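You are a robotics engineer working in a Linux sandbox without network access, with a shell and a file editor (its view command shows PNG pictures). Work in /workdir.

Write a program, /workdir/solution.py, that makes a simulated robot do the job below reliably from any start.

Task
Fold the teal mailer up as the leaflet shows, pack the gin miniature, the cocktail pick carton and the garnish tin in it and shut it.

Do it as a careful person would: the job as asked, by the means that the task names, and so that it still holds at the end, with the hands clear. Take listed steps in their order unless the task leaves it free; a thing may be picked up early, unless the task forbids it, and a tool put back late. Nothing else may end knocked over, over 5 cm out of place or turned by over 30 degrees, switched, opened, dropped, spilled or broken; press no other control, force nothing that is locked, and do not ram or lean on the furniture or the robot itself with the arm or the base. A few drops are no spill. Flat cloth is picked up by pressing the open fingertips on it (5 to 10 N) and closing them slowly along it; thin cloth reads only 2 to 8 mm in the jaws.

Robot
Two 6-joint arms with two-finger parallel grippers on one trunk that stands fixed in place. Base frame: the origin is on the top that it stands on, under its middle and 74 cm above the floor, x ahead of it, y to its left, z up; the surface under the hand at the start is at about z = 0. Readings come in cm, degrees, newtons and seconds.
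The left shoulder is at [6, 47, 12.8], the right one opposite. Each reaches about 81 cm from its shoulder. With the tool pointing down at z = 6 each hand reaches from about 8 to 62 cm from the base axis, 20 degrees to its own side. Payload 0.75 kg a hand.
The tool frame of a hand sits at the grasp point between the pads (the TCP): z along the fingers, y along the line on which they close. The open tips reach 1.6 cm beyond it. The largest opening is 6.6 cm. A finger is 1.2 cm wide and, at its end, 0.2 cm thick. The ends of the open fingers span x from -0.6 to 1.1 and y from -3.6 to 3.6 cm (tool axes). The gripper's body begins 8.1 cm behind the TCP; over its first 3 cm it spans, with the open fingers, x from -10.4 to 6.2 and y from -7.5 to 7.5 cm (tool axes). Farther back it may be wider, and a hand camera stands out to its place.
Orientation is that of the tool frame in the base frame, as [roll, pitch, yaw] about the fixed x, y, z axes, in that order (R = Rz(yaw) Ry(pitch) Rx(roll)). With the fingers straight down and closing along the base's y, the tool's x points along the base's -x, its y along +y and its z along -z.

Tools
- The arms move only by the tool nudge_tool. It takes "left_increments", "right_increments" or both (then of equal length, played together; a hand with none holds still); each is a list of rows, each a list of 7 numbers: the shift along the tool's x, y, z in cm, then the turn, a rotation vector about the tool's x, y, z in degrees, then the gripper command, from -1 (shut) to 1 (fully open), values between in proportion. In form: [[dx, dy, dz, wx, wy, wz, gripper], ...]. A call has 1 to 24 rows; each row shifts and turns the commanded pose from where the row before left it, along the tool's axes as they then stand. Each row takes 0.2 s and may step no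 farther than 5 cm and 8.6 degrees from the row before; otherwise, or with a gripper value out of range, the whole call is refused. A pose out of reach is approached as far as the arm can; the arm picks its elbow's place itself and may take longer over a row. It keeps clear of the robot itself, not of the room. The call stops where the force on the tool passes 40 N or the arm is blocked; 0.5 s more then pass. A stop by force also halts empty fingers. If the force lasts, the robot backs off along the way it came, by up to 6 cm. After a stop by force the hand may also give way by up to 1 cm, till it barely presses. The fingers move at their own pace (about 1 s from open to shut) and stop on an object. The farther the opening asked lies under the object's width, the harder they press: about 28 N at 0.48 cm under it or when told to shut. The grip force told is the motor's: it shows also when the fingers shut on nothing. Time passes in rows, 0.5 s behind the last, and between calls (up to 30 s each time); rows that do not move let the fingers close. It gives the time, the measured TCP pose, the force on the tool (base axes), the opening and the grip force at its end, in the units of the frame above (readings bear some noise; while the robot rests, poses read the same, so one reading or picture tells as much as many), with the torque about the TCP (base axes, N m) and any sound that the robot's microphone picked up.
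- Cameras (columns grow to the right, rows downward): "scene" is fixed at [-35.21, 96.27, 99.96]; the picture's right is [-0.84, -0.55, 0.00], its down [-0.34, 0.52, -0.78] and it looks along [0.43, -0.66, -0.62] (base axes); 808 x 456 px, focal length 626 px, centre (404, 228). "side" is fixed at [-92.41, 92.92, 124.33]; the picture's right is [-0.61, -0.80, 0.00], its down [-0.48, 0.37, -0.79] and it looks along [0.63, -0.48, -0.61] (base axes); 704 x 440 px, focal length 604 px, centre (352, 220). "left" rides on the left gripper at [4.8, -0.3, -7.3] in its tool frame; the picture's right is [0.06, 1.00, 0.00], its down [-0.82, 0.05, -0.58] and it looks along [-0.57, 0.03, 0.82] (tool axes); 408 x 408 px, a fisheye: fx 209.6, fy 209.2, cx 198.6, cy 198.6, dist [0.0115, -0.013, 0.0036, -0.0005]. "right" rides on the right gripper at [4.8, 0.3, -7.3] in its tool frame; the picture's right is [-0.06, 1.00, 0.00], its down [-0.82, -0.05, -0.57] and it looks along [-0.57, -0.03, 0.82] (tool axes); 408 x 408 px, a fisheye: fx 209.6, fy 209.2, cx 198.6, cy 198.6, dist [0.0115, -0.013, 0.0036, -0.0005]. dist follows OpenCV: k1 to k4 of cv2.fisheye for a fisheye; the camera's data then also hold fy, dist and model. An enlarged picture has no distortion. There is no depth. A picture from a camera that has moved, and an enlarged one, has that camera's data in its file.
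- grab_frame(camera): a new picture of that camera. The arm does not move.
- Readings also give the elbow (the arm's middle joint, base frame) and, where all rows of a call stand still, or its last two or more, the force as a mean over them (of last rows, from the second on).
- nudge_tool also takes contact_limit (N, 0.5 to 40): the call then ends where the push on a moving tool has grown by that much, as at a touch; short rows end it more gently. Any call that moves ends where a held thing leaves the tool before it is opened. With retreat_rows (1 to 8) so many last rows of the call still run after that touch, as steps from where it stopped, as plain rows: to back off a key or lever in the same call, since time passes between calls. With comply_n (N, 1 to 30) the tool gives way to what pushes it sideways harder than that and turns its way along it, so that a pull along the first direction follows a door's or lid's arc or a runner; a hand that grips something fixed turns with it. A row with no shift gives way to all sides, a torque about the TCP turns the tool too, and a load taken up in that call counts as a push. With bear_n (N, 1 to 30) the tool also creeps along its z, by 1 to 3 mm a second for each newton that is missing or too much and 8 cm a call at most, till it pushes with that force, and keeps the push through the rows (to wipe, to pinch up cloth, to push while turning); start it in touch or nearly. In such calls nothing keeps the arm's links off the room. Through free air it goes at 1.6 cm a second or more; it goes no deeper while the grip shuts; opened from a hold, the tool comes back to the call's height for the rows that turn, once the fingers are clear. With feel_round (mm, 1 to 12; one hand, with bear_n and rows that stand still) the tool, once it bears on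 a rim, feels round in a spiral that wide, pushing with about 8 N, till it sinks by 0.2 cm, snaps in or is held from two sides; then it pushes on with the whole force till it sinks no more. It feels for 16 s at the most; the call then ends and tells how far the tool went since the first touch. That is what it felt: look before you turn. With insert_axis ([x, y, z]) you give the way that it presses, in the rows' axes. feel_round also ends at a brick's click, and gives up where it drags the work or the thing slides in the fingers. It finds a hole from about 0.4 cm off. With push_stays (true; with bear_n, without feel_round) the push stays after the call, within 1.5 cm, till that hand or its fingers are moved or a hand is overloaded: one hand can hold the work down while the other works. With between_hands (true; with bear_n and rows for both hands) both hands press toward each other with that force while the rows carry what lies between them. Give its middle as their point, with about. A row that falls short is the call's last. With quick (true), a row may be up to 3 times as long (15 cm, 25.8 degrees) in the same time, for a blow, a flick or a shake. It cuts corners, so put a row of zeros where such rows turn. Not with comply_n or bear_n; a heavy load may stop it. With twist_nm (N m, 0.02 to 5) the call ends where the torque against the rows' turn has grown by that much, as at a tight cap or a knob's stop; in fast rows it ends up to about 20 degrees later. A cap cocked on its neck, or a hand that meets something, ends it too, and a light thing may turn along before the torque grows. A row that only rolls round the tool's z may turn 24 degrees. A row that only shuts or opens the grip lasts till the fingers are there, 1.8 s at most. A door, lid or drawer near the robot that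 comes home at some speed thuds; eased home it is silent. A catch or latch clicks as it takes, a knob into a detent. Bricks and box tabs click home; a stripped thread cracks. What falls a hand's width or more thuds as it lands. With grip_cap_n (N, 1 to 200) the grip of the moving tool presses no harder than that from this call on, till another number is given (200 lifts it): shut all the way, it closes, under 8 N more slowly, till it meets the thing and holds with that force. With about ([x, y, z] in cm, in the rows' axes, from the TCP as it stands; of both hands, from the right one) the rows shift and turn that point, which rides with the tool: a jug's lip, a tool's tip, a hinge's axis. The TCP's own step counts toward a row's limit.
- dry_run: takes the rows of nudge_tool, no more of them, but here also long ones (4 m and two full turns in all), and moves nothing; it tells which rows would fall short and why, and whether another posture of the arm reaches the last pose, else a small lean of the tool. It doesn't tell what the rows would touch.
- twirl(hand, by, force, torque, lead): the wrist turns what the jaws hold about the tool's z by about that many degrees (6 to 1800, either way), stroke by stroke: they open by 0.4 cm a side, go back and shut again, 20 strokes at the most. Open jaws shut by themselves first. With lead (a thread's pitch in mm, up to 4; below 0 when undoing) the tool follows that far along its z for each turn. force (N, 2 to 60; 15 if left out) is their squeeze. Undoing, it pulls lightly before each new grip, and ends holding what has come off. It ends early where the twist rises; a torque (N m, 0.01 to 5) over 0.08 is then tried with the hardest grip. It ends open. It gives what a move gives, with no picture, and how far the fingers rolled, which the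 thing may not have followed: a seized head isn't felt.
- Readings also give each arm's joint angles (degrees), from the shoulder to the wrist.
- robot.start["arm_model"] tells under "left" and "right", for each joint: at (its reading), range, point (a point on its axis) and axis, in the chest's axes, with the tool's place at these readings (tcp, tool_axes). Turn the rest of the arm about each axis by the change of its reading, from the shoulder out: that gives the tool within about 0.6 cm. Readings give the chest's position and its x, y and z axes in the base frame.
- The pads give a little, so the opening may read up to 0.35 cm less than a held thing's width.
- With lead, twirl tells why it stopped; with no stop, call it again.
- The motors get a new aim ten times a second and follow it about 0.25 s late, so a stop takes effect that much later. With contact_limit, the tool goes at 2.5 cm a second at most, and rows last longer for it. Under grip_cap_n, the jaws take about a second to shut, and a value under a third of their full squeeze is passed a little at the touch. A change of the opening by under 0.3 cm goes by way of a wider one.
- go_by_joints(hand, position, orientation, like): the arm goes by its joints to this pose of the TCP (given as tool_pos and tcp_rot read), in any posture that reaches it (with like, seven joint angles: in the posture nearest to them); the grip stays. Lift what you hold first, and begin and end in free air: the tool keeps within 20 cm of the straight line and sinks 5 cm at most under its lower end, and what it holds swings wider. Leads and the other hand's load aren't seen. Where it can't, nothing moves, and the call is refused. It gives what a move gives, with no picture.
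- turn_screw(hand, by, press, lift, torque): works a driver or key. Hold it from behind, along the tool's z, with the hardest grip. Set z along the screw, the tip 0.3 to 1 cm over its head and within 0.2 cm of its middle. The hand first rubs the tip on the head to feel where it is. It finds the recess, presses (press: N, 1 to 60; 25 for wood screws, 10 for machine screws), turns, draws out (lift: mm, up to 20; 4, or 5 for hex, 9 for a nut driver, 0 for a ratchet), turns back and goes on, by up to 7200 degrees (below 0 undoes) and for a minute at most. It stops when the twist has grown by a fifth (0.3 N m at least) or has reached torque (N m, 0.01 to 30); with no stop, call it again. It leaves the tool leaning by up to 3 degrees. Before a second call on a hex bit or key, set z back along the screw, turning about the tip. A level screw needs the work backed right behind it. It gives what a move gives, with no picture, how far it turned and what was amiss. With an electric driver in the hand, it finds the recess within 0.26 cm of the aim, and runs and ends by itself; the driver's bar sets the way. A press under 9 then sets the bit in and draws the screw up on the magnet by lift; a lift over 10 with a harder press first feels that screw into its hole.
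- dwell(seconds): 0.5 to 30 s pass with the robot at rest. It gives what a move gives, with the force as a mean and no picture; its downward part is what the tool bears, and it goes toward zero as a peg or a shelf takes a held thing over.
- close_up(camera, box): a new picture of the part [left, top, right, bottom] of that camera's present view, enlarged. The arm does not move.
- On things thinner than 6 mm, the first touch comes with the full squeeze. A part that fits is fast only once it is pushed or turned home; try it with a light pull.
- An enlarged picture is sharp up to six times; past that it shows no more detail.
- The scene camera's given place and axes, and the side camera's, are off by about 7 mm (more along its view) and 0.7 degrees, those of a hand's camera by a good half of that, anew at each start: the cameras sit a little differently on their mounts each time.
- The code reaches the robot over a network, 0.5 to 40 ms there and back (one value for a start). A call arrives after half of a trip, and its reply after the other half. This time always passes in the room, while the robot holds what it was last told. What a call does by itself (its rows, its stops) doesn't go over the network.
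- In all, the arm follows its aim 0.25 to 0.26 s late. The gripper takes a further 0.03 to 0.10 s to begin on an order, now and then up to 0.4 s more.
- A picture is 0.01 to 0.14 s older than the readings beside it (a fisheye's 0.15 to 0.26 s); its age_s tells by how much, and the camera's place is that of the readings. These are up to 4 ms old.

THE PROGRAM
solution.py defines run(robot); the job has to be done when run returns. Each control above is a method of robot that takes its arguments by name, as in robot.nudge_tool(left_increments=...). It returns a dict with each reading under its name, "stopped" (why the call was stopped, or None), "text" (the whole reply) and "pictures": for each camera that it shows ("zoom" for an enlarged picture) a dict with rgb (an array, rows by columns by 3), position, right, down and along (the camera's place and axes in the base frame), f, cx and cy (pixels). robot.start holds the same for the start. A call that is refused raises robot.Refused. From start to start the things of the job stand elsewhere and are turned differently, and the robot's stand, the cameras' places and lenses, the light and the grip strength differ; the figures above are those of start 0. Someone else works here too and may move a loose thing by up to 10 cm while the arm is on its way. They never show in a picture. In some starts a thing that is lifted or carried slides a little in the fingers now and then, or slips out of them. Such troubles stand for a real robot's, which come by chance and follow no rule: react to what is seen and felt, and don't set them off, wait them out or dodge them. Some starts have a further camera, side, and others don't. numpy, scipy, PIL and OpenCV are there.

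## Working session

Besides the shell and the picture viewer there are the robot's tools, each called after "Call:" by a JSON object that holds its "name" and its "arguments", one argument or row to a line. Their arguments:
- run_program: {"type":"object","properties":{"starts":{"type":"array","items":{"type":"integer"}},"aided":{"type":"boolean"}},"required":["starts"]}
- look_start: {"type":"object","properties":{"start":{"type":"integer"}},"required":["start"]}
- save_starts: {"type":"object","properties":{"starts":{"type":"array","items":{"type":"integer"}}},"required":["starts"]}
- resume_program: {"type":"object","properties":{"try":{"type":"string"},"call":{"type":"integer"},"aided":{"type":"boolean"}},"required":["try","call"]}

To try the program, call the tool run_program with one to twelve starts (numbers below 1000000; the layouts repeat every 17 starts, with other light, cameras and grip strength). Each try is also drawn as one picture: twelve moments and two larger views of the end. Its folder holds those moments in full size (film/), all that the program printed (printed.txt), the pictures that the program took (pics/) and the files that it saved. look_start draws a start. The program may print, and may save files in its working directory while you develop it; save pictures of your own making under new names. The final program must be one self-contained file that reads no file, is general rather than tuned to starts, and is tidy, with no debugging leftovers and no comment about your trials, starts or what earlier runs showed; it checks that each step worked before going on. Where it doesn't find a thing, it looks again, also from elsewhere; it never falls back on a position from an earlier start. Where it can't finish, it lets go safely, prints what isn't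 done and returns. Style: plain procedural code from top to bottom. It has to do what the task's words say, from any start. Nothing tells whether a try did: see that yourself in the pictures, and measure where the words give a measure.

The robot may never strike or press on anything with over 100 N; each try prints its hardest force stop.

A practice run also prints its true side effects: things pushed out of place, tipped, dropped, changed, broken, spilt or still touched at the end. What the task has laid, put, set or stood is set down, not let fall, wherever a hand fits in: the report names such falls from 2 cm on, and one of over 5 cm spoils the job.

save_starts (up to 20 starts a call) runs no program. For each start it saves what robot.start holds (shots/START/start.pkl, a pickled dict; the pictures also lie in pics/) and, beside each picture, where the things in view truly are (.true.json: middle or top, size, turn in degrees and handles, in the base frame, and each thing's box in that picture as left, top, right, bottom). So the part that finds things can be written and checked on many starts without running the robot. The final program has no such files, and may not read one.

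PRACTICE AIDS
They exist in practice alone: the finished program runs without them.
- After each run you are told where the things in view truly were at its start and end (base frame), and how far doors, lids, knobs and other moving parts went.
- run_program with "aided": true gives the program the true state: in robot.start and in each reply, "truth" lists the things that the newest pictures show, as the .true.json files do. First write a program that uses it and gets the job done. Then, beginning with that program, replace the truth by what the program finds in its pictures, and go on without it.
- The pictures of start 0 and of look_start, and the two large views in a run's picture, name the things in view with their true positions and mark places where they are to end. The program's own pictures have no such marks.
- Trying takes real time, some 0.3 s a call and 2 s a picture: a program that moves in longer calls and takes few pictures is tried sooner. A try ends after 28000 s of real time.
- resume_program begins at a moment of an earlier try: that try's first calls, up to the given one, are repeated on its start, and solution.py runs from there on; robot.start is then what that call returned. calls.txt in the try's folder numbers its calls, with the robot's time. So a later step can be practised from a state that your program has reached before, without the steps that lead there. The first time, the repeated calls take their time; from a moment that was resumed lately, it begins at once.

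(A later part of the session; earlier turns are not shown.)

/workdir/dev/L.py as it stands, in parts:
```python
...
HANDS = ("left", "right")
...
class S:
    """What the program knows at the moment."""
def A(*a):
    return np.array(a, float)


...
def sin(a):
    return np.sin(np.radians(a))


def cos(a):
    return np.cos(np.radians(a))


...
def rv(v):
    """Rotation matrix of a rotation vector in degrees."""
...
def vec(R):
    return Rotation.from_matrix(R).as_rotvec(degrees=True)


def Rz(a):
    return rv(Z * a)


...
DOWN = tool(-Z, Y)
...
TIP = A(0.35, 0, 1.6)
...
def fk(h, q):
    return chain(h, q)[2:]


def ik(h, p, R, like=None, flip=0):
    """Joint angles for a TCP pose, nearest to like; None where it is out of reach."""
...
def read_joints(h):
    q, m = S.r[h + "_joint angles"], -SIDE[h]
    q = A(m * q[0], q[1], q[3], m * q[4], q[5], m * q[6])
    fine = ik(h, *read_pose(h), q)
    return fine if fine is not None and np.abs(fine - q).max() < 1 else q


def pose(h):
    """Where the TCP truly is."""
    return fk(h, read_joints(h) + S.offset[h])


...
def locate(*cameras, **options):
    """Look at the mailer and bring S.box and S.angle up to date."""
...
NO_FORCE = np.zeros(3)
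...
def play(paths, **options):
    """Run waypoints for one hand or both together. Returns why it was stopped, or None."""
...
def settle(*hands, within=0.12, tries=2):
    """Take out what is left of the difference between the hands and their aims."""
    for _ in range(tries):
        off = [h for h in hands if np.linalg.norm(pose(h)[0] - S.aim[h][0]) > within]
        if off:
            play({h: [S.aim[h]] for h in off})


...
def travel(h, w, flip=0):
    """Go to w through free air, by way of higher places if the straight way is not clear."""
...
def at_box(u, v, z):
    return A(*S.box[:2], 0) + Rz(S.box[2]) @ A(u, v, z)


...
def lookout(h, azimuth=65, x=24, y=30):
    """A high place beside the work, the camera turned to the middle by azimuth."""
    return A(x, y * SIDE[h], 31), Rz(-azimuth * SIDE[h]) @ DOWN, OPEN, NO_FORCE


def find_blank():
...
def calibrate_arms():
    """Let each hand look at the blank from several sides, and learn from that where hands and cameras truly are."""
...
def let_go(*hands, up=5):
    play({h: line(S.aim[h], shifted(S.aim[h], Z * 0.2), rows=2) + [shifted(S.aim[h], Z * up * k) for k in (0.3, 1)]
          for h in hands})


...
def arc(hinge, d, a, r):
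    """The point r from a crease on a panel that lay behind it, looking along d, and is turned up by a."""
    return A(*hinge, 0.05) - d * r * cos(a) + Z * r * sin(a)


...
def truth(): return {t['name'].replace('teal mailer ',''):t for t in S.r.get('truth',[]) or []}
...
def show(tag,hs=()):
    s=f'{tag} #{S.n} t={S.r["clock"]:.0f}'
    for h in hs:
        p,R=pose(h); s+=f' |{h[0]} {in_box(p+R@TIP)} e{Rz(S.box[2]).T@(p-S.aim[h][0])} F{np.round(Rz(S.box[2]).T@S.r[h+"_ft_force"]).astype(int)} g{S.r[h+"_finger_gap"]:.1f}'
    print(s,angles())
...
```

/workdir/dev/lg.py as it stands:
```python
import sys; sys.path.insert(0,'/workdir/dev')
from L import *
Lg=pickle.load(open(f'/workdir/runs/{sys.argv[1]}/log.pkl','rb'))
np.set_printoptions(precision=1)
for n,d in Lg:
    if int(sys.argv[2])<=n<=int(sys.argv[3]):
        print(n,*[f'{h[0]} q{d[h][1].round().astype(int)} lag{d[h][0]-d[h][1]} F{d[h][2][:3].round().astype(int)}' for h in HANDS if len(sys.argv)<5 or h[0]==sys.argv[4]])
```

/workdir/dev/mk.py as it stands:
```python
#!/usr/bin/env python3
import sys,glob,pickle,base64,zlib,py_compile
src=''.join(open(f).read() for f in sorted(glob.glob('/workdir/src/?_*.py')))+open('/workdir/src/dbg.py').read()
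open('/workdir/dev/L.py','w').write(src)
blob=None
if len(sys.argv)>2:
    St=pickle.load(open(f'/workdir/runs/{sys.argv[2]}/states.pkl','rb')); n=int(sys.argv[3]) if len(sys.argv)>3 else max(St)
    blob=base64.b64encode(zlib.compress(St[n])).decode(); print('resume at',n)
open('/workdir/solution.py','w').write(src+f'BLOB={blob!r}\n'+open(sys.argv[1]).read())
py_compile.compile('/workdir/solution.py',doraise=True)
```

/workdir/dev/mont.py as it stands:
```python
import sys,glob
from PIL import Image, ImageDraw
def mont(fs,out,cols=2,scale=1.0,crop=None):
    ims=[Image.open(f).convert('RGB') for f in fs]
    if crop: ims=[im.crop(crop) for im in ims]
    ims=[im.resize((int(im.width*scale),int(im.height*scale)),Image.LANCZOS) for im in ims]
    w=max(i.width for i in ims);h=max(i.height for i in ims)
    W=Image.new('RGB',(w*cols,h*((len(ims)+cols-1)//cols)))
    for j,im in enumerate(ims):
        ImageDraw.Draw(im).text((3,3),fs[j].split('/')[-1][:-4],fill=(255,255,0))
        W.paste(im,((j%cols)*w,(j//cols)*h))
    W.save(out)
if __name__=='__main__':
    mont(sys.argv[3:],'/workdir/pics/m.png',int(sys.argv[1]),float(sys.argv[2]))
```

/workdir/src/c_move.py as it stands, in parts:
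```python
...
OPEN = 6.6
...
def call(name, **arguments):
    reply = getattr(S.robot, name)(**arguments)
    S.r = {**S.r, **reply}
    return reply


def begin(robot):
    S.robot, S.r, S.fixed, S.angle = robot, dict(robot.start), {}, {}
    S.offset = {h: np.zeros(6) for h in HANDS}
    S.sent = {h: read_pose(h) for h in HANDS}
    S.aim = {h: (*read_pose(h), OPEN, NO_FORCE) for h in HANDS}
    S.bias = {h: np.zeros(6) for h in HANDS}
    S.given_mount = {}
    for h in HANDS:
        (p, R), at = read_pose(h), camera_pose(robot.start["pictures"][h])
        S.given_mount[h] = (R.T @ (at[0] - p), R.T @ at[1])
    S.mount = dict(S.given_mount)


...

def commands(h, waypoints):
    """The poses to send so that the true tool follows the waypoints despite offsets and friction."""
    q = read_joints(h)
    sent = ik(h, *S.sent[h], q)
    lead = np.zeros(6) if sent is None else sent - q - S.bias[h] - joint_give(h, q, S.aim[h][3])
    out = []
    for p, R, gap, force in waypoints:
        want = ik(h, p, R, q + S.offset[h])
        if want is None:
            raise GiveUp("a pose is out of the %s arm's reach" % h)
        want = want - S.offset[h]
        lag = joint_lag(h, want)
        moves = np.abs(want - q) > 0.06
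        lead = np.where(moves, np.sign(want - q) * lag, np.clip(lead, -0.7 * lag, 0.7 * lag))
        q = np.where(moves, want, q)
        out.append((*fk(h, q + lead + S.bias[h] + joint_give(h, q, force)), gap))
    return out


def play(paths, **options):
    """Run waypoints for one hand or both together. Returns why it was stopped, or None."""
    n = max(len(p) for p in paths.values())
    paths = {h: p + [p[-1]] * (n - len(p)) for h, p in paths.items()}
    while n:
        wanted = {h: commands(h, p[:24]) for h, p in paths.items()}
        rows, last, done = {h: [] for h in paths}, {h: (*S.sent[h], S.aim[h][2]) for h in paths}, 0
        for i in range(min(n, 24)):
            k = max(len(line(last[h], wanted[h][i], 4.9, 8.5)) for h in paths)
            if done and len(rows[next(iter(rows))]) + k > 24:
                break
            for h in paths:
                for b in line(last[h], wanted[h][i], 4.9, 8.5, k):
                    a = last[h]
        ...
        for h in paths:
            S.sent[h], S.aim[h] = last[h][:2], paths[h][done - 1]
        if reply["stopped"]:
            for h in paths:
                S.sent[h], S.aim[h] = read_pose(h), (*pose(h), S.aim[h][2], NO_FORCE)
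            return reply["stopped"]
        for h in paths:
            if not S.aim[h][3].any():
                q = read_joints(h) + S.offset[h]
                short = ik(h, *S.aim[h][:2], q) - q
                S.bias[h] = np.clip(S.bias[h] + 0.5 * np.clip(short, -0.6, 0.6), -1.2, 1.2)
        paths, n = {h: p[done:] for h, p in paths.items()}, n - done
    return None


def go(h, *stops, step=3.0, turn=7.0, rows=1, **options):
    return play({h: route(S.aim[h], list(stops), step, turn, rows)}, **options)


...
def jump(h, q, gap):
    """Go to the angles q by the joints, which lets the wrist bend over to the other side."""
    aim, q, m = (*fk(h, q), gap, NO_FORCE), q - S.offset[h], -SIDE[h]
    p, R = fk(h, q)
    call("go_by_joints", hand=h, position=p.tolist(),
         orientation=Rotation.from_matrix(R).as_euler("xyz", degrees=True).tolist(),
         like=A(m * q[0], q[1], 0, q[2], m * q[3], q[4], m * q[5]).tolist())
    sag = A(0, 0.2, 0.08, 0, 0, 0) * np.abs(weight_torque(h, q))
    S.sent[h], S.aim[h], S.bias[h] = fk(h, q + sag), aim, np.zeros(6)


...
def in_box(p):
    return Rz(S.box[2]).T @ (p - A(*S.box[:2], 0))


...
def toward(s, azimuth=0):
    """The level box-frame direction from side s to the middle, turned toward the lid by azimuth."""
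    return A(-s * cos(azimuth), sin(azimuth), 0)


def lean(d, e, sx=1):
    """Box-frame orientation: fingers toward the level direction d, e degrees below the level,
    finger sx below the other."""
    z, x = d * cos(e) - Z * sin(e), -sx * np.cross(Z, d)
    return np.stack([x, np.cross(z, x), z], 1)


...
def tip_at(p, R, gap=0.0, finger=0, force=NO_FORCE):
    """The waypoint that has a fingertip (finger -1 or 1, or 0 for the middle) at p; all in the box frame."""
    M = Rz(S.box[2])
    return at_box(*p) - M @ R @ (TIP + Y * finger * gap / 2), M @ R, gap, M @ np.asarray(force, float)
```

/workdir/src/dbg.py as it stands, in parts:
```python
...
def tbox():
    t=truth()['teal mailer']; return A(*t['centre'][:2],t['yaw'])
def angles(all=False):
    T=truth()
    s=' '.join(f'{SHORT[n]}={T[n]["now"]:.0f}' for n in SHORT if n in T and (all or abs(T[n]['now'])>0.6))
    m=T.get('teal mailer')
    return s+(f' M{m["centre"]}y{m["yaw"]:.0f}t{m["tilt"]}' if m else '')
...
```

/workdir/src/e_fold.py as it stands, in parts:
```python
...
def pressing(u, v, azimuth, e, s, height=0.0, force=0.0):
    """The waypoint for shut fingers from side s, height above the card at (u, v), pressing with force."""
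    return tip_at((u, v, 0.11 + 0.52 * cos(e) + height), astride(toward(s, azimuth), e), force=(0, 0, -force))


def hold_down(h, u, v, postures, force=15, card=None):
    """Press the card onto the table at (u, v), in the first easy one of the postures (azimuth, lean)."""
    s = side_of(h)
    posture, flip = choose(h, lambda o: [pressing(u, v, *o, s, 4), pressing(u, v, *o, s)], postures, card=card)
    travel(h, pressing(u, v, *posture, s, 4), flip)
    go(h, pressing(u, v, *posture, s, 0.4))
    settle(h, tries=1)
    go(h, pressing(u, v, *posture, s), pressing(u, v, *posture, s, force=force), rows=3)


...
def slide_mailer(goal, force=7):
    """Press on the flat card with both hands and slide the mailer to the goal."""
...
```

```bash
cd /workdir && ls runs/022_start11/pics | grep png | tr '\n' ' '; python3 dev/lg.py 022_start11 84 90 r; python3 dev/mont.py 3 1.0 $(ls runs/022_start11/pics/*right.png | tail -3)
```

```text
072_scene.png 073_scene.png 084_right.png 094_right.png 099_scene.png 106_right.png 128_scene.png 132_scene.png 84 r q[ 89 -10 133  -1  31  89] lag[-0.8  0.7  0.7  2.3 -0.5 -2.4] F[1 1 4]
85 r q[ 89 -10 134   0  30  88] lag[-0.9 -0.7  0.1  2.1  0.3 -2.1] F[-1  8  0]
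86 r q[ 89 -10 134   0  30  88] lag[-0.9 -0.7  0.1  2.1  0.3 -2.1] F[-1  8  0]
87 r q[ 87  -1 138   4  18  81] lag[-0.9  1.2  0.3  4.3 -0.3 -4.6] F[-1  1  5]
88 r q[ 86  -1 138   5  17  80] lag[-0.8  0.9  0.2  3.8  0.  -3.7] F[0 2 5]
89 r q[ 86  -1 138   6  17  79] lag[-0.8 -0.9  0.1  3.6  0.6 -3.6] F[-1  7 -5]
90 r q[ 86   0 137   6  18  79] lag[0. 0. 0. 0. 0. 0.] F[ 0 -3  7]
```

View /workdir/pics/m.png

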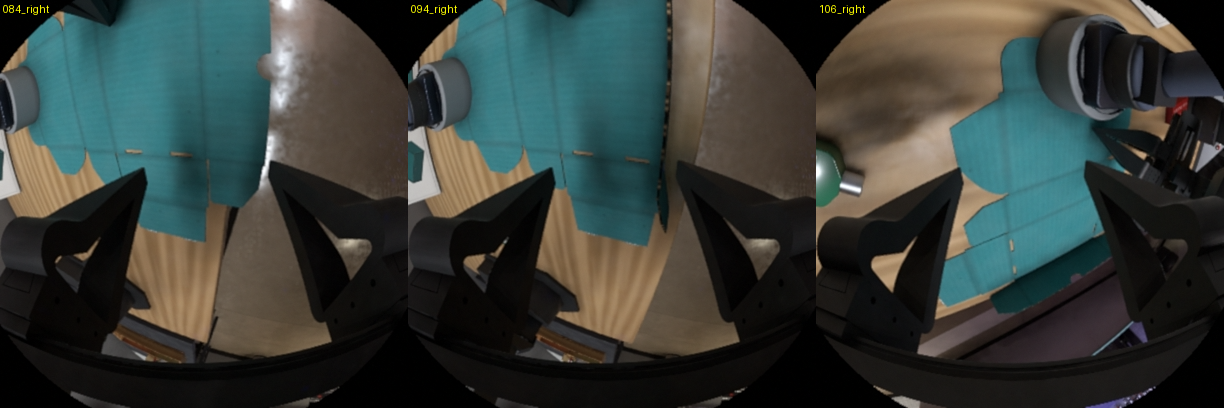

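```bash
cd /workdir && python3 - <<'E'
s=open('src/c_move.py').read()
s=s.replace("    S.bias = {h: np.zeros(6) for h in HANDS}\n","")
s=s.replace("sent - q - S.bias[h] - joint_give","sent - q - joint_give")
s=s.replace("q + lead + S.bias[h] + joint_give","q + lead + joint_give")
s=s.replace('''                q = read_joints(h) + S.offset[h]
                short = ik(h, *S.aim[h][:2], q) - q
                S.bias[h] = np.clip(S.bias[h] + 0.5 * np.clip(short, -0.6, 0.6), -1.2, 1.2)
''','''                (p, R), aim = pose(h), S.aim[h]
                S.sent[h] = (S.sent[h][0] + 0.55 * np.clip(p - aim[0], -0.6, 0.6),
                             rv(0.4 * np.clip(vec(R @ aim[1].T), -1, 1)) @ S.sent[h][1])
''')
s=s.replace("    S.sent[h], S.aim[h], S.bias[h] = fk(h, q + sag), aim, np.zeros(6)","    S.sent[h], S.aim[h] = fk(h, q + sag), aim")
open('src/c_move.py','w').write(s)
s=open('src/dbg.py').read()
s+='''def tipshow(tag,h,finger=0):
    p,R=pose(h); M=Rz(S.box[2]).T; a=S.aim[h]
    print(tag,f'#{S.n}',in_box(p+R@(TIP+Y*finger*S.r[h+"_finger_gap"]/2)),'e',M@(p-a[0]),'F',np.round(M@S.r[h+"_ft_force"]).astype(int),angles().split(' M')[0])
'''
open('src/dbg.py','w').write(s)
E
cat > dev/e15.py <<'E'
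def main():
    h='right'; s=-1; sx=-1; d=toward(s); hinge=(-7.7,17.2); R=lean(d,62,sx)
    print(S.box); call('grab_frame',camera='right'); print(tbox())
    def T(r,z,F=(0,0,0)): return tip_at(arc(hinge,d,0,r)+Z*(z-.05),R,OPEN,sx,F)
    for i in range(3):
        go(h,T(6,2)); go(h,T(5.4,.5)); tipshow('hover',h,sx)
    for z in(.2,.1,0): go(h,T(4.9,z)); tipshow(z,h,sx)
    go(h,T(4.9,0,(0,0,-3))); tipshow('press',h,sx)
    go(h,T(4.75,0,(3,0,-2))); tipshow('slide',h,sx)
    go(h,T(4.55,0,(5,0,-2))); tipshow('slide',h,sx)
    go(h,T(4.5,0,(9,0,-1))); tipshow('push',h,sx)
    for a in(3,6,10,15,25):
        go(h,tip_at(arc(hinge,d,a,4.45),R,OPEN,sx,(8 if a<12 else 3,0,2)),rows=2); tipshow(a,h,sx)
E
python3 dev/mk.py dev/e15.py 022_start11 89; python3 dev/mock.py 11 | tail -1
```

```text
resume at 89
mock ok t= 14 calls 108
```

Call:
{"name": "resume_program", "arguments": {
  "try": "022_start11",
  "call": 89,
  "aided": true
}}

```text
start 11: the program ran to its end; ended at 146 s after 19 calls; force stops 0; side effects: kit box lid is still touched; picture: runs/023_start11/film.png
truly, at the start (base frame, cm): teal mailer middle [22.3, -3.8, 0.1], turned 90.0 degrees; gin miniature middle [4.4, -24.8, 1.0], turned -37.0 degrees; teal mailer inside top [21.9, -3.8, 0.2], turned 90.0 degrees; cocktail pick carton middle [4.9, 29.5, 0.9], turned 106.0 degrees; garnish tin middle [20.1, 25.2, 0.9], turned -96.0 degrees; teal mailer front wall middle [30.3, -3.8, 0.1], turned to 0.0 degrees (shut 90.0, open 0.0); teal mailer left front ear middle [30.2, -14.5, 0.1], turned to -0.0 degrees (shut 90.0, open 0.0); teal mailer right front ear middle [30.2, 6.9, 0.1], turned to -0.0 degrees (shut 90.0, open 0.0); teal mailer left outer wall middle [22.3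, -15.1, 0.1], turned to -0.0 degrees (shut 90.0, open 0.0); teal mailer right inner wall middle [22.4, 13.3, 0.1], turned to 0.0 degrees (shut 90.0, open 0.0); teal mailer right wall top middle [22.4, 10.4, 0.1], turned to 0.0 degrees (shut 90.0, open 0.0); teal mailer left wall top middle [22.3, -18.0, 0.1], turned to 0.0 degrees (shut 90.0, open 0.0); teal mailer right outer wall middle [22.3, 7.5, 0.1], turned to -0.0 degrees (shut 90.0, open 0.0); teal mailer left inner wall middle [22.3, -20.9, 0.1], turned to 0.0 degrees (shut 90.0, open 0.0); teal mailer back wall middle [14.3, -3.8, 0.1], turned to -0.0 degrees (shut 90.0, open 0.0); teal mailer left back ear middle [14.4, -14.5, 0.1], turned to 0.0 degrees (shut 90.0, open 0.0)
truly, at the end (base frame, cm): teal mailer middle [23.5, -0.1, 0.1], turned 92.0 degrees; gin miniature middle [4.4, -24.8, 1.0], turned -37.0 degrees; teal mailer inside top [23.1, -0.1, 0.2], turned 92.0 degrees; cocktail pick carton middle [4.9, 29.5, 0.9], turned 106.0 degrees; garnish tin middle [20.1, 25.2, 0.9], turned -96.0 degrees; teal mailer lid middle [7.5, -0.7, 0.1], turned to 0.0 degrees (shut 90.0, open 0.0); teal mailer left lid wing middle [7.7, -10.4, 0.1], turned to 1.2 degrees (shut 90.0, open 0.0); teal mailer right lid wing middle [7.0, 9.1, 0.1], turned to 0.2 degrees (shut 90.0, open 0.0); teal mailer back wall middle [15.5, -0.4, 0.1], turned to -0.0 degrees (shut 90.0, open 0.0); teal mailer tuck flap middle [-0.1, -0.9, 0.1], turned to 0.1 degrees (shut 90.0, open 0.0); teal mailer left back ear middle [16.0, -11.0, 0.1], turned to 0.2 degrees (shut 90.0, open 0.0); teal mailer right back ear middle [15.3, 10.3, 0.1], turned to 0.1 degrees (shut 90.0, open 0.0); teal mailer right outer wall middle [23.1,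 11.2, 0.1], turned to 0.0 degrees (shut 90.0, open 0.0); teal mailer left outer wall middle [23.9, -11.4, 0.1], turned to 0.0 degrees (shut 90.0, open 0.0); teal mailer left wall top middle [24.0, -14.3, 0.1], turned to -0.0 degrees (shut 90.0, open 0.0); teal mailer right wall top middle [23.0, 14.1, 0.1], turned to -0.1 degrees (shut 90.0, open 0.0)
truly, parts that move: teal mailer front wall turns from 90 (shut) to 0 (open) degrees: 0 at the start, 0 to 151.3 on the way, 87.4 at the end; teal mailer left front ear turns from 90 (shut) to 0 (open) degrees: -0 at the start, -32 to 0.1 on the way, -13.3 at the end; teal mailer right front ear turns from 90 (shut) to 0 (open) degrees: -0 at the start, -32 to -0 on the way, -13.3 at the end; teal mailer left outer wall turns from 90 (shut) to 0 (open) degrees: -0 at the start, -0 to 0.1 on the way, 0 at the end; teal mailer right inner wall turns from 90 (shut) to 0 (open) degrees: 0 at the start, 0 to 0.1 on the way, 0.1 at the end; teal mailer right wall top turns from 90 (shut) to 0 (open) degrees: 0 at the start, -0.1 to 0 on the way, -0.1 at the end; teal mailer left wall top turns from 90 (shut) to 0 (open) degrees: 0 at the start, 0 to 0 on the way, -0 at the end; teal mailer right outer wall turns from 90 (shut) to 0 (open) degrees: -0 at the start, -0 to -0 on the way, 0 at the end
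[23.96 -0.17 91.74]
[23.5 -0.1 92. ]
hover #92 [-13.13  17.15   0.6 ] e [-0.07 -0.04  0.1 ] F [-6  0  2] 
hover #94 [-12.93  17.16   0.57] e [ 0.11 -0.03  0.08] F [-4  1  2] 
hover #96 [-13.01  17.31   0.52] e [0.05 0.12 0.02] F [-4  0  2] 
0.2 #97 [-12.73  17.32   0.12] e [-0.15  0.12 -0.1 ] F [-7  1  2] 
0.1 #98 [-12.55  17.22   0.1 ] e [ 0.03  0.02 -0.01] F [-7  3  1] 
0 #99 [-12.48  17.13   0.09] e [ 0.1  -0.08  0.08] F [1 0 3] 
press #100 [-12.57  17.13   0.04] e [-0.01 -0.07  0.02] F [-1 -1 15] 
slide #101 [-12.54  17.21   0.03] e [-0.11  0.04  0.02] F [-9 -1  4] 
slide #102 [-12.18  17.21   0.07] e [0.04 0.03 0.06] F [-7  1  0] 
push #103 [-12.17  17.24   0.11] e [0.04 0.05 0.11] F [-12   2   0] 
3 #104 [-11.58  17.2    0.98] e [0.47 0.01 0.74] F [ 1  0 -6] lw=1
6 #105 [-11.5   16.95   1.13] e [ 0.55 -0.24  0.65] F [-1  1 -6] lw=1
10 #106 [-11.33  16.99   1.52] e [ 0.66 -0.19  0.73] F [-1  0 -6] lw=1
15 #107 [-11.69  17.12   1.68] e [ 0.26 -0.08  0.49] F [ 1  0 -6] lw=1
25 #108 [-11.66  17.11   2.21] e [ 0.03 -0.07  0.28] F [ 0  0 -7] lw=1
```

```bash
cd /workdir && cat > dev/e15.py <<'E'
def main():
    h='right'; s=-1; sx=-1; d=toward(s)
    for e,N,D,over in((62,12,7,.05),(62,8,5,.2),(75,12,7,.05),(75,8,5,.2)):
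      R=lean(d,e,sx); res=[]
      for du,dz in((0,0),(.2,0),(-.2,0),(0,.12),(0,-.12),(-.15,.1)):
        hinge=(-7.7+du,17.2)
        def T(r,z,F=(0,0,0),a=0): return tip_at(arc(hinge,d,a,r)+Z*(z-.05+dz),R,OPEN,sx,F)
        go(h,T(5.6,1.5),T(4.95,.5)); settle(h)
        P=[T(4.95,.2),T(4.95,0),T(4.95,0,-Z*D*.6)]+[T(4.95-k*(.35+over),0,d*N*k-Z*D) for k in(.25,.5,.75,1,1)]
        P+=[T(4.6-over,0,N*(d*cos(a)-Z*sin(a))-Z*D*max(0,1-a/3),a) for a in(1,2,3,4.5,6,8)]
        play({h:P}); res.append((round(truth()['left lid wing']['now']),round(np.linalg.norm(S.r[h+'_ft_force']))))
        go(h,T(5.6,.6))
      print(e,N,D,over,res,angles())
E
python3 dev/mk.py dev/e15.py 022_start11 89; python3 dev/mock.py 11 | tail -1
```

```text
resume at 89
mock ok t= 6 calls 93
```

Call:
{"name": "resume_program", "arguments": {
  "try": "022_start11",
  "call": 89,
  "aided": true
}}

```text
start 11: the program ran to its end; ended at 274 s after 102 calls; force stops 0; side effects: kit box lid is still touched; picture: runs/024_start11/film.png
truly, at the start (base frame, cm): teal mailer middle [22.3, -3.8, 0.1], turned 90.0 degrees; gin miniature middle [4.4, -24.8, 1.0], turned -37.0 degrees; teal mailer inside top [21.9, -3.8, 0.2], turned 90.0 degrees; cocktail pick carton middle [4.9, 29.5, 0.9], turned 106.0 degrees; garnish tin middle [20.1, 25.2, 0.9], turned -96.0 degrees; teal mailer front wall middle [30.3, -3.8, 0.1], turned to 0.0 degrees (shut 90.0, open 0.0); teal mailer left front ear middle [30.2, -14.5, 0.1], turned to -0.0 degrees (shut 90.0, open 0.0); teal mailer right front ear middle [30.2, 6.9, 0.1], turned to -0.0 degrees (shut 90.0, open 0.0); teal mailer left outer wall middle [22.3, -15.1, 0.1], turned to -0.0 degrees (shut 90.0, open 0.0); teal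 mailer right inner wall middle [22.4, 13.3, 0.1], turned to 0.0 degrees (shut 90.0, open 0.0); teal mailer right wall top middle [22.4, 10.4, 0.1], turned to 0.0 degrees (shut 90.0, open 0.0); teal mailer left wall top middle [22.3, -18.0, 0.1], turned to 0.0 degrees (shut 90.0, open 0.0); teal mailer right outer wall middle [22.3, 7.5, 0.1], turned to -0.0 degrees (shut 90.0, open 0.0); teal mailer left inner wall middle [22.3, -20.9, 0.1], turned to 0.0 degrees (shut 90.0, open 0.0); teal mailer back wall middle [14.3, -3.8, 0.1], turned to -0.0 degrees (shut 90.0, open 0.0); teal mailer left back ear middle [14.4, -14.5, 0.1], turned to 0.0 degrees (shut 90.0, open 0.0)
truly, at the end (base frame, cm): teal mailer middle [23.5, 0.0, 0.1], turned 92.0 degrees; gin miniature middle [4.4, -24.8, 1.0], turned -37.0 degrees; teal mailer inside top [23.1, -0.1, 0.2], turned 92.0 degrees; cocktail pick carton middle [4.9, 29.5, 0.9], turned 106.0 degrees; garnish tin middle [20.1, 25.2, 0.9], turned -96.0 degrees; teal mailer left lid wing middle [7.6, -10.3, 0.1], turned to 1.3 degrees (shut 90.0, open 0.0); teal mailer lid middle [7.5, -0.5, 0.1], turned to 0.1 degrees (shut 90.0, open 0.0); teal mailer right lid wing middle [7.0, 9.2, 0.1], turned to 0.4 degrees (shut 90.0, open 0.0); teal mailer back wall middle [15.4, -0.3, 0.1], turned to -0.1 degrees (shut 90.0, open 0.0); teal mailer tuck flap middle [-0.1, -0.8, 0.1], turned to 0.2 degrees (shut 90.0, open 0.0); teal mailer left back ear middle [15.9, -11.0, 0.1], turned to 0.2 degrees (shut 90.0, open 0.0); teal mailer right back ear middle [15.2, 10.4, 0.1], turned to 0.2 degrees (shut 90.0, open 0.0); teal mailer left outer wall middle [23.8, -11.3, 0.1], turned to -0.0 degrees (shut 90.0, open 0.0); teal mailer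 left wall top middle [23.9, -14.3, 0.1], turned to -0.0 degrees (shut 90.0, open 0.0); teal mailer right outer wall middle [23.1, 11.3, 0.1], turned to 0.0 degrees (shut 90.0, open 0.0); teal mailer left inner wall middle [24.0, -17.1, 0.1], turned to 0.0 degrees (shut 90.0, open 0.0)
truly, parts that move: teal mailer front wall turns from 90 (shut) to 0 (open) degrees: 0 at the start, 0 to 0 on the way, 0 at the end; teal mailer left front ear turns from 90 (shut) to 0 (open) degrees: -0 at the start, -0 to -0 on the way, -0 at the end; teal mailer right front ear turns from 90 (shut) to 0 (open) degrees: -0 at the start, -0 to -0 on the way, -0 at the end; teal mailer left outer wall turns from 90 (shut) to 0 (open) degrees: -0 at the start, -0 to -0 on the way, -0 at the end; teal mailer right inner wall turns from 90 (shut) to 0 (open) degrees: 0 at the start, 0 to 0 on the way, 0 at the end; teal mailer right wall top turns from 90 (shut) to 0 (open) degrees: 0 at the start, -0.1 to 0 on the way, -0.1 at the end; teal mailer left wall top turns from 90 (shut) to 0 (open) degrees: 0 at the start, 0 to 0 on the way, -0 at the end; teal mailer right outer wall turns from 90 (shut) to 0 (open) degrees: -0 at the start, -0 to -0 on the way, 0 at the end
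62 12 7 0.05 [(7, 11), (7, 14), (0, 7), (0, 7), (1, 6), (1, 7)] lw=1 M[23.5, -0.1, 0.1]y92t0
62 8 5 0.2 [(1, 8), (3, 13), (0, 7), (0, 6), (1, 6), (1, 7)] lw=1 M[23.5, -0.1, 0.1]y92t0
75 12 7 0.05 [(1, 5), (8, 13), (0, 6), (1, 7), (9, 10), (1, 6)] lw=1 M[23.5, -0.1, 0.1]y92t0
75 8 5 0.2 [(7, 8), (8, 11), (0, 7), (0, 8), (1, 4), (1, 7)] lw=1 M[23.5, 0.0, 0.1]y92t0
```

```bash
cd /workdir && cat > dev/e15.py <<'E'
def main():
    h='right'; s=-1; sx=-1; d=toward(s)
    for e,N,D,over in((62,8,4,.45),(62,14,4,.2),(62,3,1,.55),(78,8,4,.45),(48,8,4,.45)):
      R=lean(d,e,sx); res=[]
      for du,dz in((0,0),(.2,0),(-.2,0),(0,.12),(0,-.12)):
        hinge=(-7.7+du,17.2)
        def T(r,z,F=(0,0,0),a=0): return tip_at(arc(hinge,d,a,r)+Z*(z-.05+dz),R,OPEN,sx,F)
        go(h,T(5.6,1.5),T(4.95,.5)); settle(h)
        P=[T(4.95,.2),T(4.95,0),T(4.95,0,-Z*D)]+[T(4.95-k*(.35+over),0,d*N*k-Z*D) for k in(.2,.4,.6,.8,1,1)]
        play({h:P}); p,Q=pose(h); t=in_box(p+Q@(TIP+Y*sx*3.3)); F=Rz(S.box[2]).T@S.r[h+'_ft_force']
        P=[T(4.6-over,0,N*(d*cos(a)-Z*sin(a))-Z*D*max(0,1-a/3),a) for a in(1,2,3,4,5,6.5,8,9.5)]
        play({h:P}); res.append('%.2f %.2f F%d,%d ->%d e%.2f'%(t[0],t[2],F[0],F[2],truth()['left lid wing']['now'],(Rz(S.box[2]).T@(pose(h)[0]-S.aim[h][0]))[0]))
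        go(h,T(5.6,.6))
      print(e,N,D,over,' | '.join(res))
E
python3 dev/mk.py dev/e15.py 022_start11 89; python3 dev/mock.py 11 | tail -1
```

```text
resume at 89
mock ok t= 7 calls 94
```

Call:
{"name": "resume_program", "arguments": {
  "try": "022_start11",
  "call": 89,
  "aided": true
}}

```text
start 11: the program ran to its end; ended at 305 s after 132 calls; force stops 3, the hardest at 42 N; side effects: kit box lid is still touched; picture: runs/025_start11/film.png
truly, at the start (base frame, cm): teal mailer middle [22.3, -3.8, 0.1], turned 90.0 degrees; gin miniature middle [4.4, -24.8, 1.0], turned -37.0 degrees; teal mailer inside top [21.9, -3.8, 0.2], turned 90.0 degrees; cocktail pick carton middle [4.9, 29.5, 0.9], turned 106.0 degrees; garnish tin middle [20.1, 25.2, 0.9], turned -96.0 degrees; teal mailer front wall middle [30.3, -3.8, 0.1], turned to 0.0 degrees (shut 90.0, open 0.0); teal mailer left front ear middle [30.2, -14.5, 0.1], turned to -0.0 degrees (shut 90.0, open 0.0); teal mailer right front ear middle [30.2, 6.9, 0.1], turned to -0.0 degrees (shut 90.0, open 0.0); teal mailer left outer wall middle [22.3, -15.1, 0.1], turned to -0.0 degrees (shut 90.0, open 0.0); teal mailer right inner wall middle [22.4, 13.3, 0.1], turned to 0.0 degrees (shut 90.0, open 0.0); teal mailer right wall top middle [22.4, 10.4, 0.1], turned to 0.0 degrees (shut 90.0, open 0.0); teal mailer left wall top middle [22.3, -18.0, 0.1], turned to 0.0 degrees (shut 90.0, open 0.0); teal mailer right outer wall middle [22.3, 7.5, 0.1], turned to -0.0 degrees (shut 90.0, open 0.0); teal mailer left inner wall middle [22.3, -20.9, 0.1], turned to 0.0 degrees (shut 90.0, open 0.0); teal mailer back wall middle [14.3, -3.8, 0.1], turned to -0.0 degrees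 (shut 90.0, open 0.0); teal mailer left back ear middle [14.4, -14.5, 0.1], turned to 0.0 degrees (shut 90.0, open 0.0)
truly, at the end (base frame, cm): teal mailer middle [23.4, 0.1, 0.1], turned 91.0 degrees; gin miniature middle [4.4, -24.8, 1.0], turned -37.0 degrees; teal mailer inside top [23.0, 0.1, 0.2], turned 91.0 degrees; cocktail pick carton middle [4.9, 29.5, 0.9], turned 106.0 degrees; garnish tin middle [20.1, 25.2, 0.9], turned -96.0 degrees; teal mailer lid middle [7.4, 0.0, 0.1], turned to 0.0 degrees (shut 90.0, open 0.0); teal mailer left lid wing middle [7.3, -9.8, 0.1], turned to 0.1 degrees (shut 90.0, open 0.0); teal mailer right lid wing middle [7.2, 9.7, 0.1], turned to 0.4 degrees (shut 90.0, open 0.0); teal mailer back wall middle [15.4, 0.1, 0.1], turned to -0.0 degrees (shut 90.0, open 0.0); teal mailer tuck flap middle [-0.2, -0.1, 0.1], turned to 0.2 degrees (shut 90.0, open 0.0); teal mailer left back ear middle [15.6, -10.6, 0.1], turned to 0.2 degrees (shut 90.0, open 0.0); teal mailer right back ear middle [15.4, 10.7, 0.1], turned to 0.2 degrees (shut 90.0, open 0.0); teal mailer left outer wall middle [23.5, -11.2, 0.1], turned to 0.0 degrees (shut 90.0, open 0.0); teal mailer left wall top middle [23.5, -14.1, 0.1], turned to -0.0 degrees (shut 90.0, open 0.0); teal mailer left inner wall middle [23.6, -17.0, 0.1], turned to 0.0 degrees (shut 90.0, open 0.0); teal mailer right outer wall middle [23.3, 11.4, 0.1], turned to 0.0 degrees (shut 90.0, open 0.0)
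truly, parts that move: teal mailer front wall turns from 90 (shut) to 0 (open) degrees: 0 at the start, 0 to 0 on the way, 0 at the end; teal mailer left front ear turns from 90 (shut) to 0 (open) degrees: -0 at the start, -0 to -0 on the way, -0 at the end; teal mailer right front ear turns from 90 (shut) to 0 (open) degrees: -0 at the start, -0 to -0 on the way, -0 at the end; teal mailer left outer wall turns from 90 (shut) to 0 (open) degrees: -0 at the start, -0 to -0 on the way, 0 at the end; teal mailer right inner wall turns from 90 (shut) to 0 (open) degrees: 0 at the start, 0 to 0 on the way, 0 at the end; teal mailer right wall top turns from 90 (shut) to 0 (open) degrees: 0 at the start, -0.1 to 0 on the way, -0.1 at the end; teal mailer left wall top turns from 90 (shut) to 0 (open) degrees: 0 at the start, 0 to 0 on the way, -0 at the end; teal mailer right outer wall turns from 90 (shut) to 0 (open) degrees: -0 at the start, -0 to -0 on the way, 0 at the end
62 8 4 0.45 -12.08 0.03 F-19,6 ->5 e-0.20 | -12.05 0.03 F-19,8 ->4 e-0.32 | -12.04 0.02 F-9,3 ->1 e0.49 | -12.00 0.02 F-14,3 ->6 e-0.11 | -12.01 0.02 F-14,9 ->1 e0.25
62 14 4 0.2 -11.98 0.13 F-16,2 ->1 e0.94 | -11.96 0.02 F-20,6 ->5 e-0.06 | -11.53 0.56 F-6,0 ->0 e0.90 | -11.46 0.69 F-6,0 ->0 e0.76 | -11.97 0.02 F-15,0 ->7 e0.18
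62 3 1 0.55 -11.95 0.02 F-15,8 ->0 e0.25 | -11.95 0.02 F-13,8 ->1 e-0.20 | -12.00 0.03 F-10,1 ->1 e0.17 | -11.95 0.02 F-14,4 ->1 e0.15 | -11.94 0.01 F-23,14 ->3 e-0.22
78 8 4 0.45 -11.41 0.38 F0,1 ->0 e0.48 | -11.95 -0.07 F-14,1 ->9 e-0.27 | -11.62 0.24 F-4,0 ->0 e0.53 | -11.59 0.42 F-6,0 ->0 e0.36 | -11.94 -0.06 F-11,5 ->5 e-0.09
   195 right hand out of reach, approached as far as the arm can: row 5 (row 5: the arm can't take that pose from this posture; short by 0.6 cm and 6.0 degrees)
   199 right hand out of reach, approached as far as the arm can: row 1 (row 1: the arm can't take that pose from this posture; short by 0.4 cm and 2.0 degrees)
  STOP 204 stopped in row 6 (right hand): the force on the tool passed its limit at 40 N (the readings are from after the stop); the commanded pose is now the measured one
   204 stops so far: 1, the hardest at 40 N
   205 right hand out of reach, approached as far as the arm can: row 1 (row 1: the arm can't take that pose from this posture; short by 1.1 cm and 5.0 degrees) / stops so far: 1, the hardest at 40 N
  STOP 207 stopped in row 2 (right hand): the force on the tool passed its limit at 42 N (the readings are from after the stop); the commanded pose is now the measured one
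   207 stops so far: 2, the hardest at 42 N
  STOP 208 stopped in row 3 (right hand): the force on the tool passed its limit at 40 N (the readings are from after the stop); the commanded pose is now the measured one
   208 stops so far: 3, the hardest at 42 N
48 8 4 0.45 -12.54 0.25 F-5,0 ->0 e-0.32 | -13.00 0.02 F0,0 ->0 e-0.93 | -13.53 -0.01 F2,0 ->0 e0.33 | -11.79 0.14 F-7,1 ->0 e0.27 | -11.61 0.02 F-7,1 ->0 e0.48
```

```bash
cd /workdir && python3 - <<'E'
s=open('src/e_fold.py').read()
s=s.replace('''    go(h, pressing(u, v, *posture, s), pressing(u, v, *posture, s, force=force), rows=3)
''','''    go(h, pressing(u, v, *posture, s), pressing(u, v, *posture, s, force=0.7 * force), rows=3)
    for _ in range(3):
        missing = force + 4 - S.r[h + "_ft_force"][2]
        if missing > 2:
            go(h, (*S.aim[h][:3], S.aim[h][3] - Z * min(missing, 7)), rows=2)
''')
open('src/e_fold.py','w').write(s)
E
cat > dev/e16.py <<'E'
def main():
    find_blank(); calibrate_arms()
    for i in range(3):
        g=A(23,0,90)
        if np.abs((g-S.box)/[1,1.5,4]).max()<1: break
        slide_mailer(g+(g-S.box)*.15); travel('right',(at_box(-6,0,17),Rz(65)@DOWN,OPEN,NO_FORCE)); locate('right',first=24,shift=3); print(S.box,tbox())
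    h='right'; s=-1; sx=1; d=Y
    travel(h,lookout(h))
    hold_down('left',6,1.5,[(0,50)]); show('held',['left'])
    for e,N,D,over in((72,8,4,.1),(72,12,5,.1),(80,8,4,.1)):
      R=lean(d,e,sx); res=[]
      for du,dz in((0,0),(.15,0),(-.2,0),(0,.12),(0,-.12)):
        hinge=(-4,-5.35+du)
        def T(r,z,F=(0,0,0),a=0): return tip_at(arc(hinge,d,a,r)+Z*(z-.05+dz),R,OPEN,sx,F)
        travel(h,T(5.8,4)); locate(h); go(h,T(5.8,.5)); settle(h)
        P=[T(5.8,.2),T(5.8,0),T(5.8,0,-Z*D)]+[T(5.8-k*(.45+over),0,d*N*k-Z*D) for k in(.2,.4,.6,.8,1,1)]
        play({h:P}); p,Q=pose(h); t=in_box(p+Q@(TIP+Y*sx*3.3)); F=Rz(S.box[2]).T@S.r[h+'_ft_force']
        P=[T(5.35-over,0,N*(d*cos(a)-Z*sin(a))-Z*D*max(0,1-a/3),a) for a in(1,2,3,4,5,6.5,8,9.5)]
        play({h:P}); res.append('%.2f %.2f F%d,%d ->%d e%.2f'%(t[1],t[2],F[1],F[2],truth().get('front wall',{'now':-9})['now'],(Rz(S.box[2]).T@(pose(h)[0]-S.aim[h][0]))[1]))
        go(h,T(6.3,.8))
      print(e,N,D,over,' | '.join(res))
E
python3 dev/mk.py dev/e16.py; python3 dev/mock.py 6 | tail -4
```

```text
72 8 4 0.1 -9.52 0.78 F0,0 ->0 e0.84 | -9.21 0.79 F0,0 ->0 e1.00 | -9.61 0.79 F0,0 ->0 e0.96 | -9.41 0.92 F0,0 ->0 e0.96 | -9.40 0.68 F0,0 ->0 e0.96
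72 12 5 0.1 -8.83 0.56 F0,0 ->0 e1.49 | -8.68 0.56 F0,0 ->0 e1.49 | -9.04 0.56 F0,0 ->0 e1.49 | -8.84 0.68 F0,0 ->0 e1.49 | -8.83 0.44 F0,0 ->0 e1.49
80 8 4 0.1 -9.37 0.74 F0,0 ->0 e1.03 | -9.21 0.74 F0,0 ->0 e1.04 | -9.56 0.73 F0,0 ->0 e1.04 | -9.36 0.86 F0,0 ->0 e1.04 | -9.36 0.61 F0,0 ->0 e0.99
mock ok t= 205 calls 172
```

Call:
{"name": "run_program", "arguments": {
  "starts": [6],
  "aided": true
}}

```text
start 6: the program ran to its end; ended at 195 s after 145 calls; force stops 0; side effects: kit box is still touched; picture: runs/026_start6/film.png
truly, at the start (base frame, cm): teal mailer middle [23.4, 2.9, 0.1], turned 109.0 degrees; gin miniature middle [10.7, -24.0, 1.0], turned 2.0 degrees; teal mailer inside top [23.0, 2.7, 0.2], turned 109.0 degrees; cocktail pick carton middle [4.9, 20.5, 0.9], turned -161.0 degrees; garnish tin middle [26.8, 31.4, 0.9], turned -58.0 degrees; teal mailer left outer wall middle [27.0, -7.8, 0.1], turned to -0.0 degrees (shut 90.0, open 0.0); teal mailer left front ear middle [34.2, -4.7, 0.1], turned to -0.0 degrees (shut 90.0, open 0.0); teal mailer front wall middle [30.9, 5.4, 0.1], turned to 0.0 degrees (shut 90.0, open 0.0); teal mailer left wall top middle [27.9, -10.6, 0.1], turned to 0.0 degrees (shut 90.0, open 0.0); teal mailer left inner wall middle [28.8, -13.4, 0.1], turned to 0.0 degrees (shut 90.0, open 0.0); teal mailer left back ear middle [19.3, -9.8, 0.1], turned to 0.0 degrees (shut 90.0, open 0.0); teal mailer back wall middle [15.7, 0.3, 0.1], turned to -0.0 degrees (shut 90.0, open 0.0); teal mailer right front ear middle [27.4, 15.5, 0.1], turned to -0.0 degrees (shut 90.0, open 0.0); teal mailer right outer wall middle [19.7, 13.6, 0.1], turned to -0.0 degrees (shut 90.0, open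 0.0); teal mailer left lid wing middle [11.2, -11.6, 0.1], turned to 0.0 degrees (shut 90.0, open 0.0); teal mailer lid middle [8.2, -2.3, 0.1], turned to -0.0 degrees (shut 90.0, open 0.0)
truly, at the end (base frame, cm): teal mailer middle [21.7, -0.6, 0.1], turned 78.0 degrees; gin miniature middle [10.7, -24.0, 1.0], turned 2.0 degrees; teal mailer inside top [21.3, -0.5, 0.2], turned 78.0 degrees; cocktail pick carton middle [4.9, 20.5, 0.9], turned -161.0 degrees; garnish tin middle [26.8, 31.4, 0.9], turned -58.0 degrees; teal mailer right outer wall middle [24.1, 10.4, 0.1], turned to 0.0 degrees (shut 90.0, open 0.0); teal mailer front wall middle [29.6, -2.3, 0.1], turned to 0.7 degrees (shut 90.0, open 0.0); teal mailer left front ear middle [27.2, -12.7, 0.1], turned to -0.0 degrees (shut 90.0, open 0.0); teal mailer right back ear middle [16.3, 11.5, 0.1], turned to 0.1 degrees (shut 90.0, open 0.0); teal mailer right wall top middle [24.8, 13.3, 0.1], turned to -0.2 degrees (shut 90.0, open 0.0); teal mailer back wall middle [13.9, 1.1, 0.1], turned to 0.1 degrees (shut 90.0, open 0.0); teal mailer right front ear middle [31.7, 8.1, 0.1], turned to 0.0 degrees (shut 90.0, open 0.0); teal mailer right inner wall middle [25.4, 16.1, 0.1], turned to 0.1 degrees (shut 90.0, open 0.0); teal mailer left outer wall middle [19.3, -11.7, 0.1], turned to 0.2 degrees (shut 90.0, open 0.0); teal mailer left wall top middle [18.7, -14.5, 0.1], turned to -0.2 degrees (shut 90.0, open 0.0); teal mailer right lid wing middle [8.0, 12.3, 0.1], turned to 0.1 degrees (shut 90.0, open 0.0)
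truly, parts that move: teal mailer left outer wall turns from 90 (shut) to 0 (open) degrees: -0 at the start, -0 to 0.4 on the way, 0.2 at the end; teal mailer left front ear turns from 90 (shut) to 0 (open) degrees: -0 at the start, -0 to -0 on the way, -0 at the end; teal mailer front wall turns from 90 (shut) to 0 (open) degrees: 0 at the start, 0 to 10.8 on the way, 0.7 at the end; teal mailer left wall top turns from 90 (shut) to 0 (open) degrees: 0 at the start, -0.2 to 0 on the way, -0.2 at the end; teal mailer left inner wall turns from 90 (shut) to 0 (open) degrees: 0 at the start, 0 to 0.2 on the way, 0 at the end; teal mailer left back ear turns from 90 (shut) to 0 (open) degrees: 0 at the start, 0 to 0.1 on the way, 0.1 at the end; teal mailer back wall turns from 90 (shut) to 0 (open) degrees: -0 at the start, -0 to 0.1 on the way, 0.1 at the end; teal mailer right front ear turns from 90 (shut) to 0 (open) degrees: -0 at the start, -0 to -0 on the way, 0 at the end
[23.15 -0.29 91.87] [23.7 -0.4 91. ]
held #48 t=74 |l [5.93 1.5  0.63] e[-0.06  0.    0.18] F[ 0  1 19] g0.0  M[23.7, -0.4, 0.1]y91t0
72 8 4 0.1 -10.56 -0.17 F-13,4 ->0 e0.94 | -10.50 -0.17 F-7,-1 ->0 e1.01 | -10.66 -0.15 F-7,-1 ->0 e0.92 | -10.58 -0.16 F-12,1 ->0 e0.94 | -10.60 -0.14 F-8,0 ->0 e0.84
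72 12 5 0.1 -10.31 -0.15 F-10,0 ->6 e0.37 | -10.20 -0.15 F-13,3 ->0 e1.57 | -10.37 -0.15 F-12,3 ->4 e0.45 | -10.34 -0.14 F-10,0 ->1 e1.45 | -10.49 -0.16 F-12,4 ->6 e0.18
80 8 4 0.1 -10.58 -0.14 F-8,-1 ->1 e0.90 | -10.59 -0.18 F-11,1 ->9 e-0.11 | -10.66 -0.15 F-5,-1 ->0 e0.86 | -10.53 -0.14 F-10,0 ->10 e0.06 | -10.64 -0.17 F-9,0 ->0 e0.98
```

```bash
cd /workdir && python3 - <<'E'
s=open('src/c_move.py').read()
s=s.replace("def commands(h, waypoints):","def commands(h, waypoints, rate=2.0):")
s=s.replace("        lead = np.where(moves, np.sign(want - q) * lag, np.clip(lead, -0.7 * lag, 0.7 * lag))\n",
"        lead = np.clip(lead, -lag, lag)\n        needed = np.where(moves, np.sign(want - q) * lag, np.clip(lead, -0.7 * lag, 0.7 * lag))\n        lead = lead + np.clip(needed - lead, -rate * lag, rate * lag)\n")
s=s.replace("def play(paths, **options):","def play(paths, rate=2.0, **options):").replace("commands(h, p[:24])","commands(h, p[:24], rate)")
open('src/c_move.py','w').write(s)
E
cat > dev/e16.py <<'E'
def main():
    h='right'; s=-1; sx=-1; d=Y
    let_go('left'); travel('left',lookout('left'))
    hold_down('left',-1.5,4,[(-45,50)],force=17); show('held',['left'])
    for e,N,D,rate in((85,4,4,2),(85,4,4,.35),(85,7,4,.35),(74,4,4,.35)):
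      R=lean(d,e,sx); res=[]
      for du,dz in((0,0),(.15,0),(-.15,0),(0,.1),(0,-.2)):
        hinge=(-3,-5.35+du)
        def T(r,z,F=(0,0,0),a=0): return tip_at(arc(hinge,d,a,r)+Z*(z-.05+dz),R,OPEN,sx,F)
        travel(h,T(5.7,4)); locate(h); go(h,T(5.7,.5)); settle(h)
        P=[T(5.7,.2),T(5.7,0),T(5.7,-.05,-Z*D)]+[T(5.7-k*.45,-.05,d*N*k-Z*D) for k in(.3,.6,1,1)]
        P+=[T(5.25,0,N*(d*cos(a)-Z*sin(a))-Z*D*max(0,1-a/4),a) for a in(.7,1.4,2.1,2.8,3.5,4.2,5,6,7,8,9,10)]
        play({h:P},rate=rate); res.append('%d e%.2f'%(truth().get('front wall',{'now':-9})['now'],(Rz(S.box[2]).T@(pose(h)[0]-S.aim[h][0]))[1]))
        go(h,T(6.3,.8))
      print(e,N,D,rate,' | '.join(res),S.box)
E
python3 dev/mk.py dev/e16.py 026_start6 48; python3 dev/mock.py 6 | tail -3
```

```text
resume at 48
85 7 4 0.35 0 e0.87 | 0 e0.87 | 0 e0.87 | 0 e0.87 | 0 e0.87 [23.15 -0.29 91.87]
74 4 4 0.35 0 e0.40 | 0 e0.48 | 0 e0.50 | 0 e0.50 | 0 e0.50 [23.15 -0.29 91.87]
mock ok t= 186 calls 197
```

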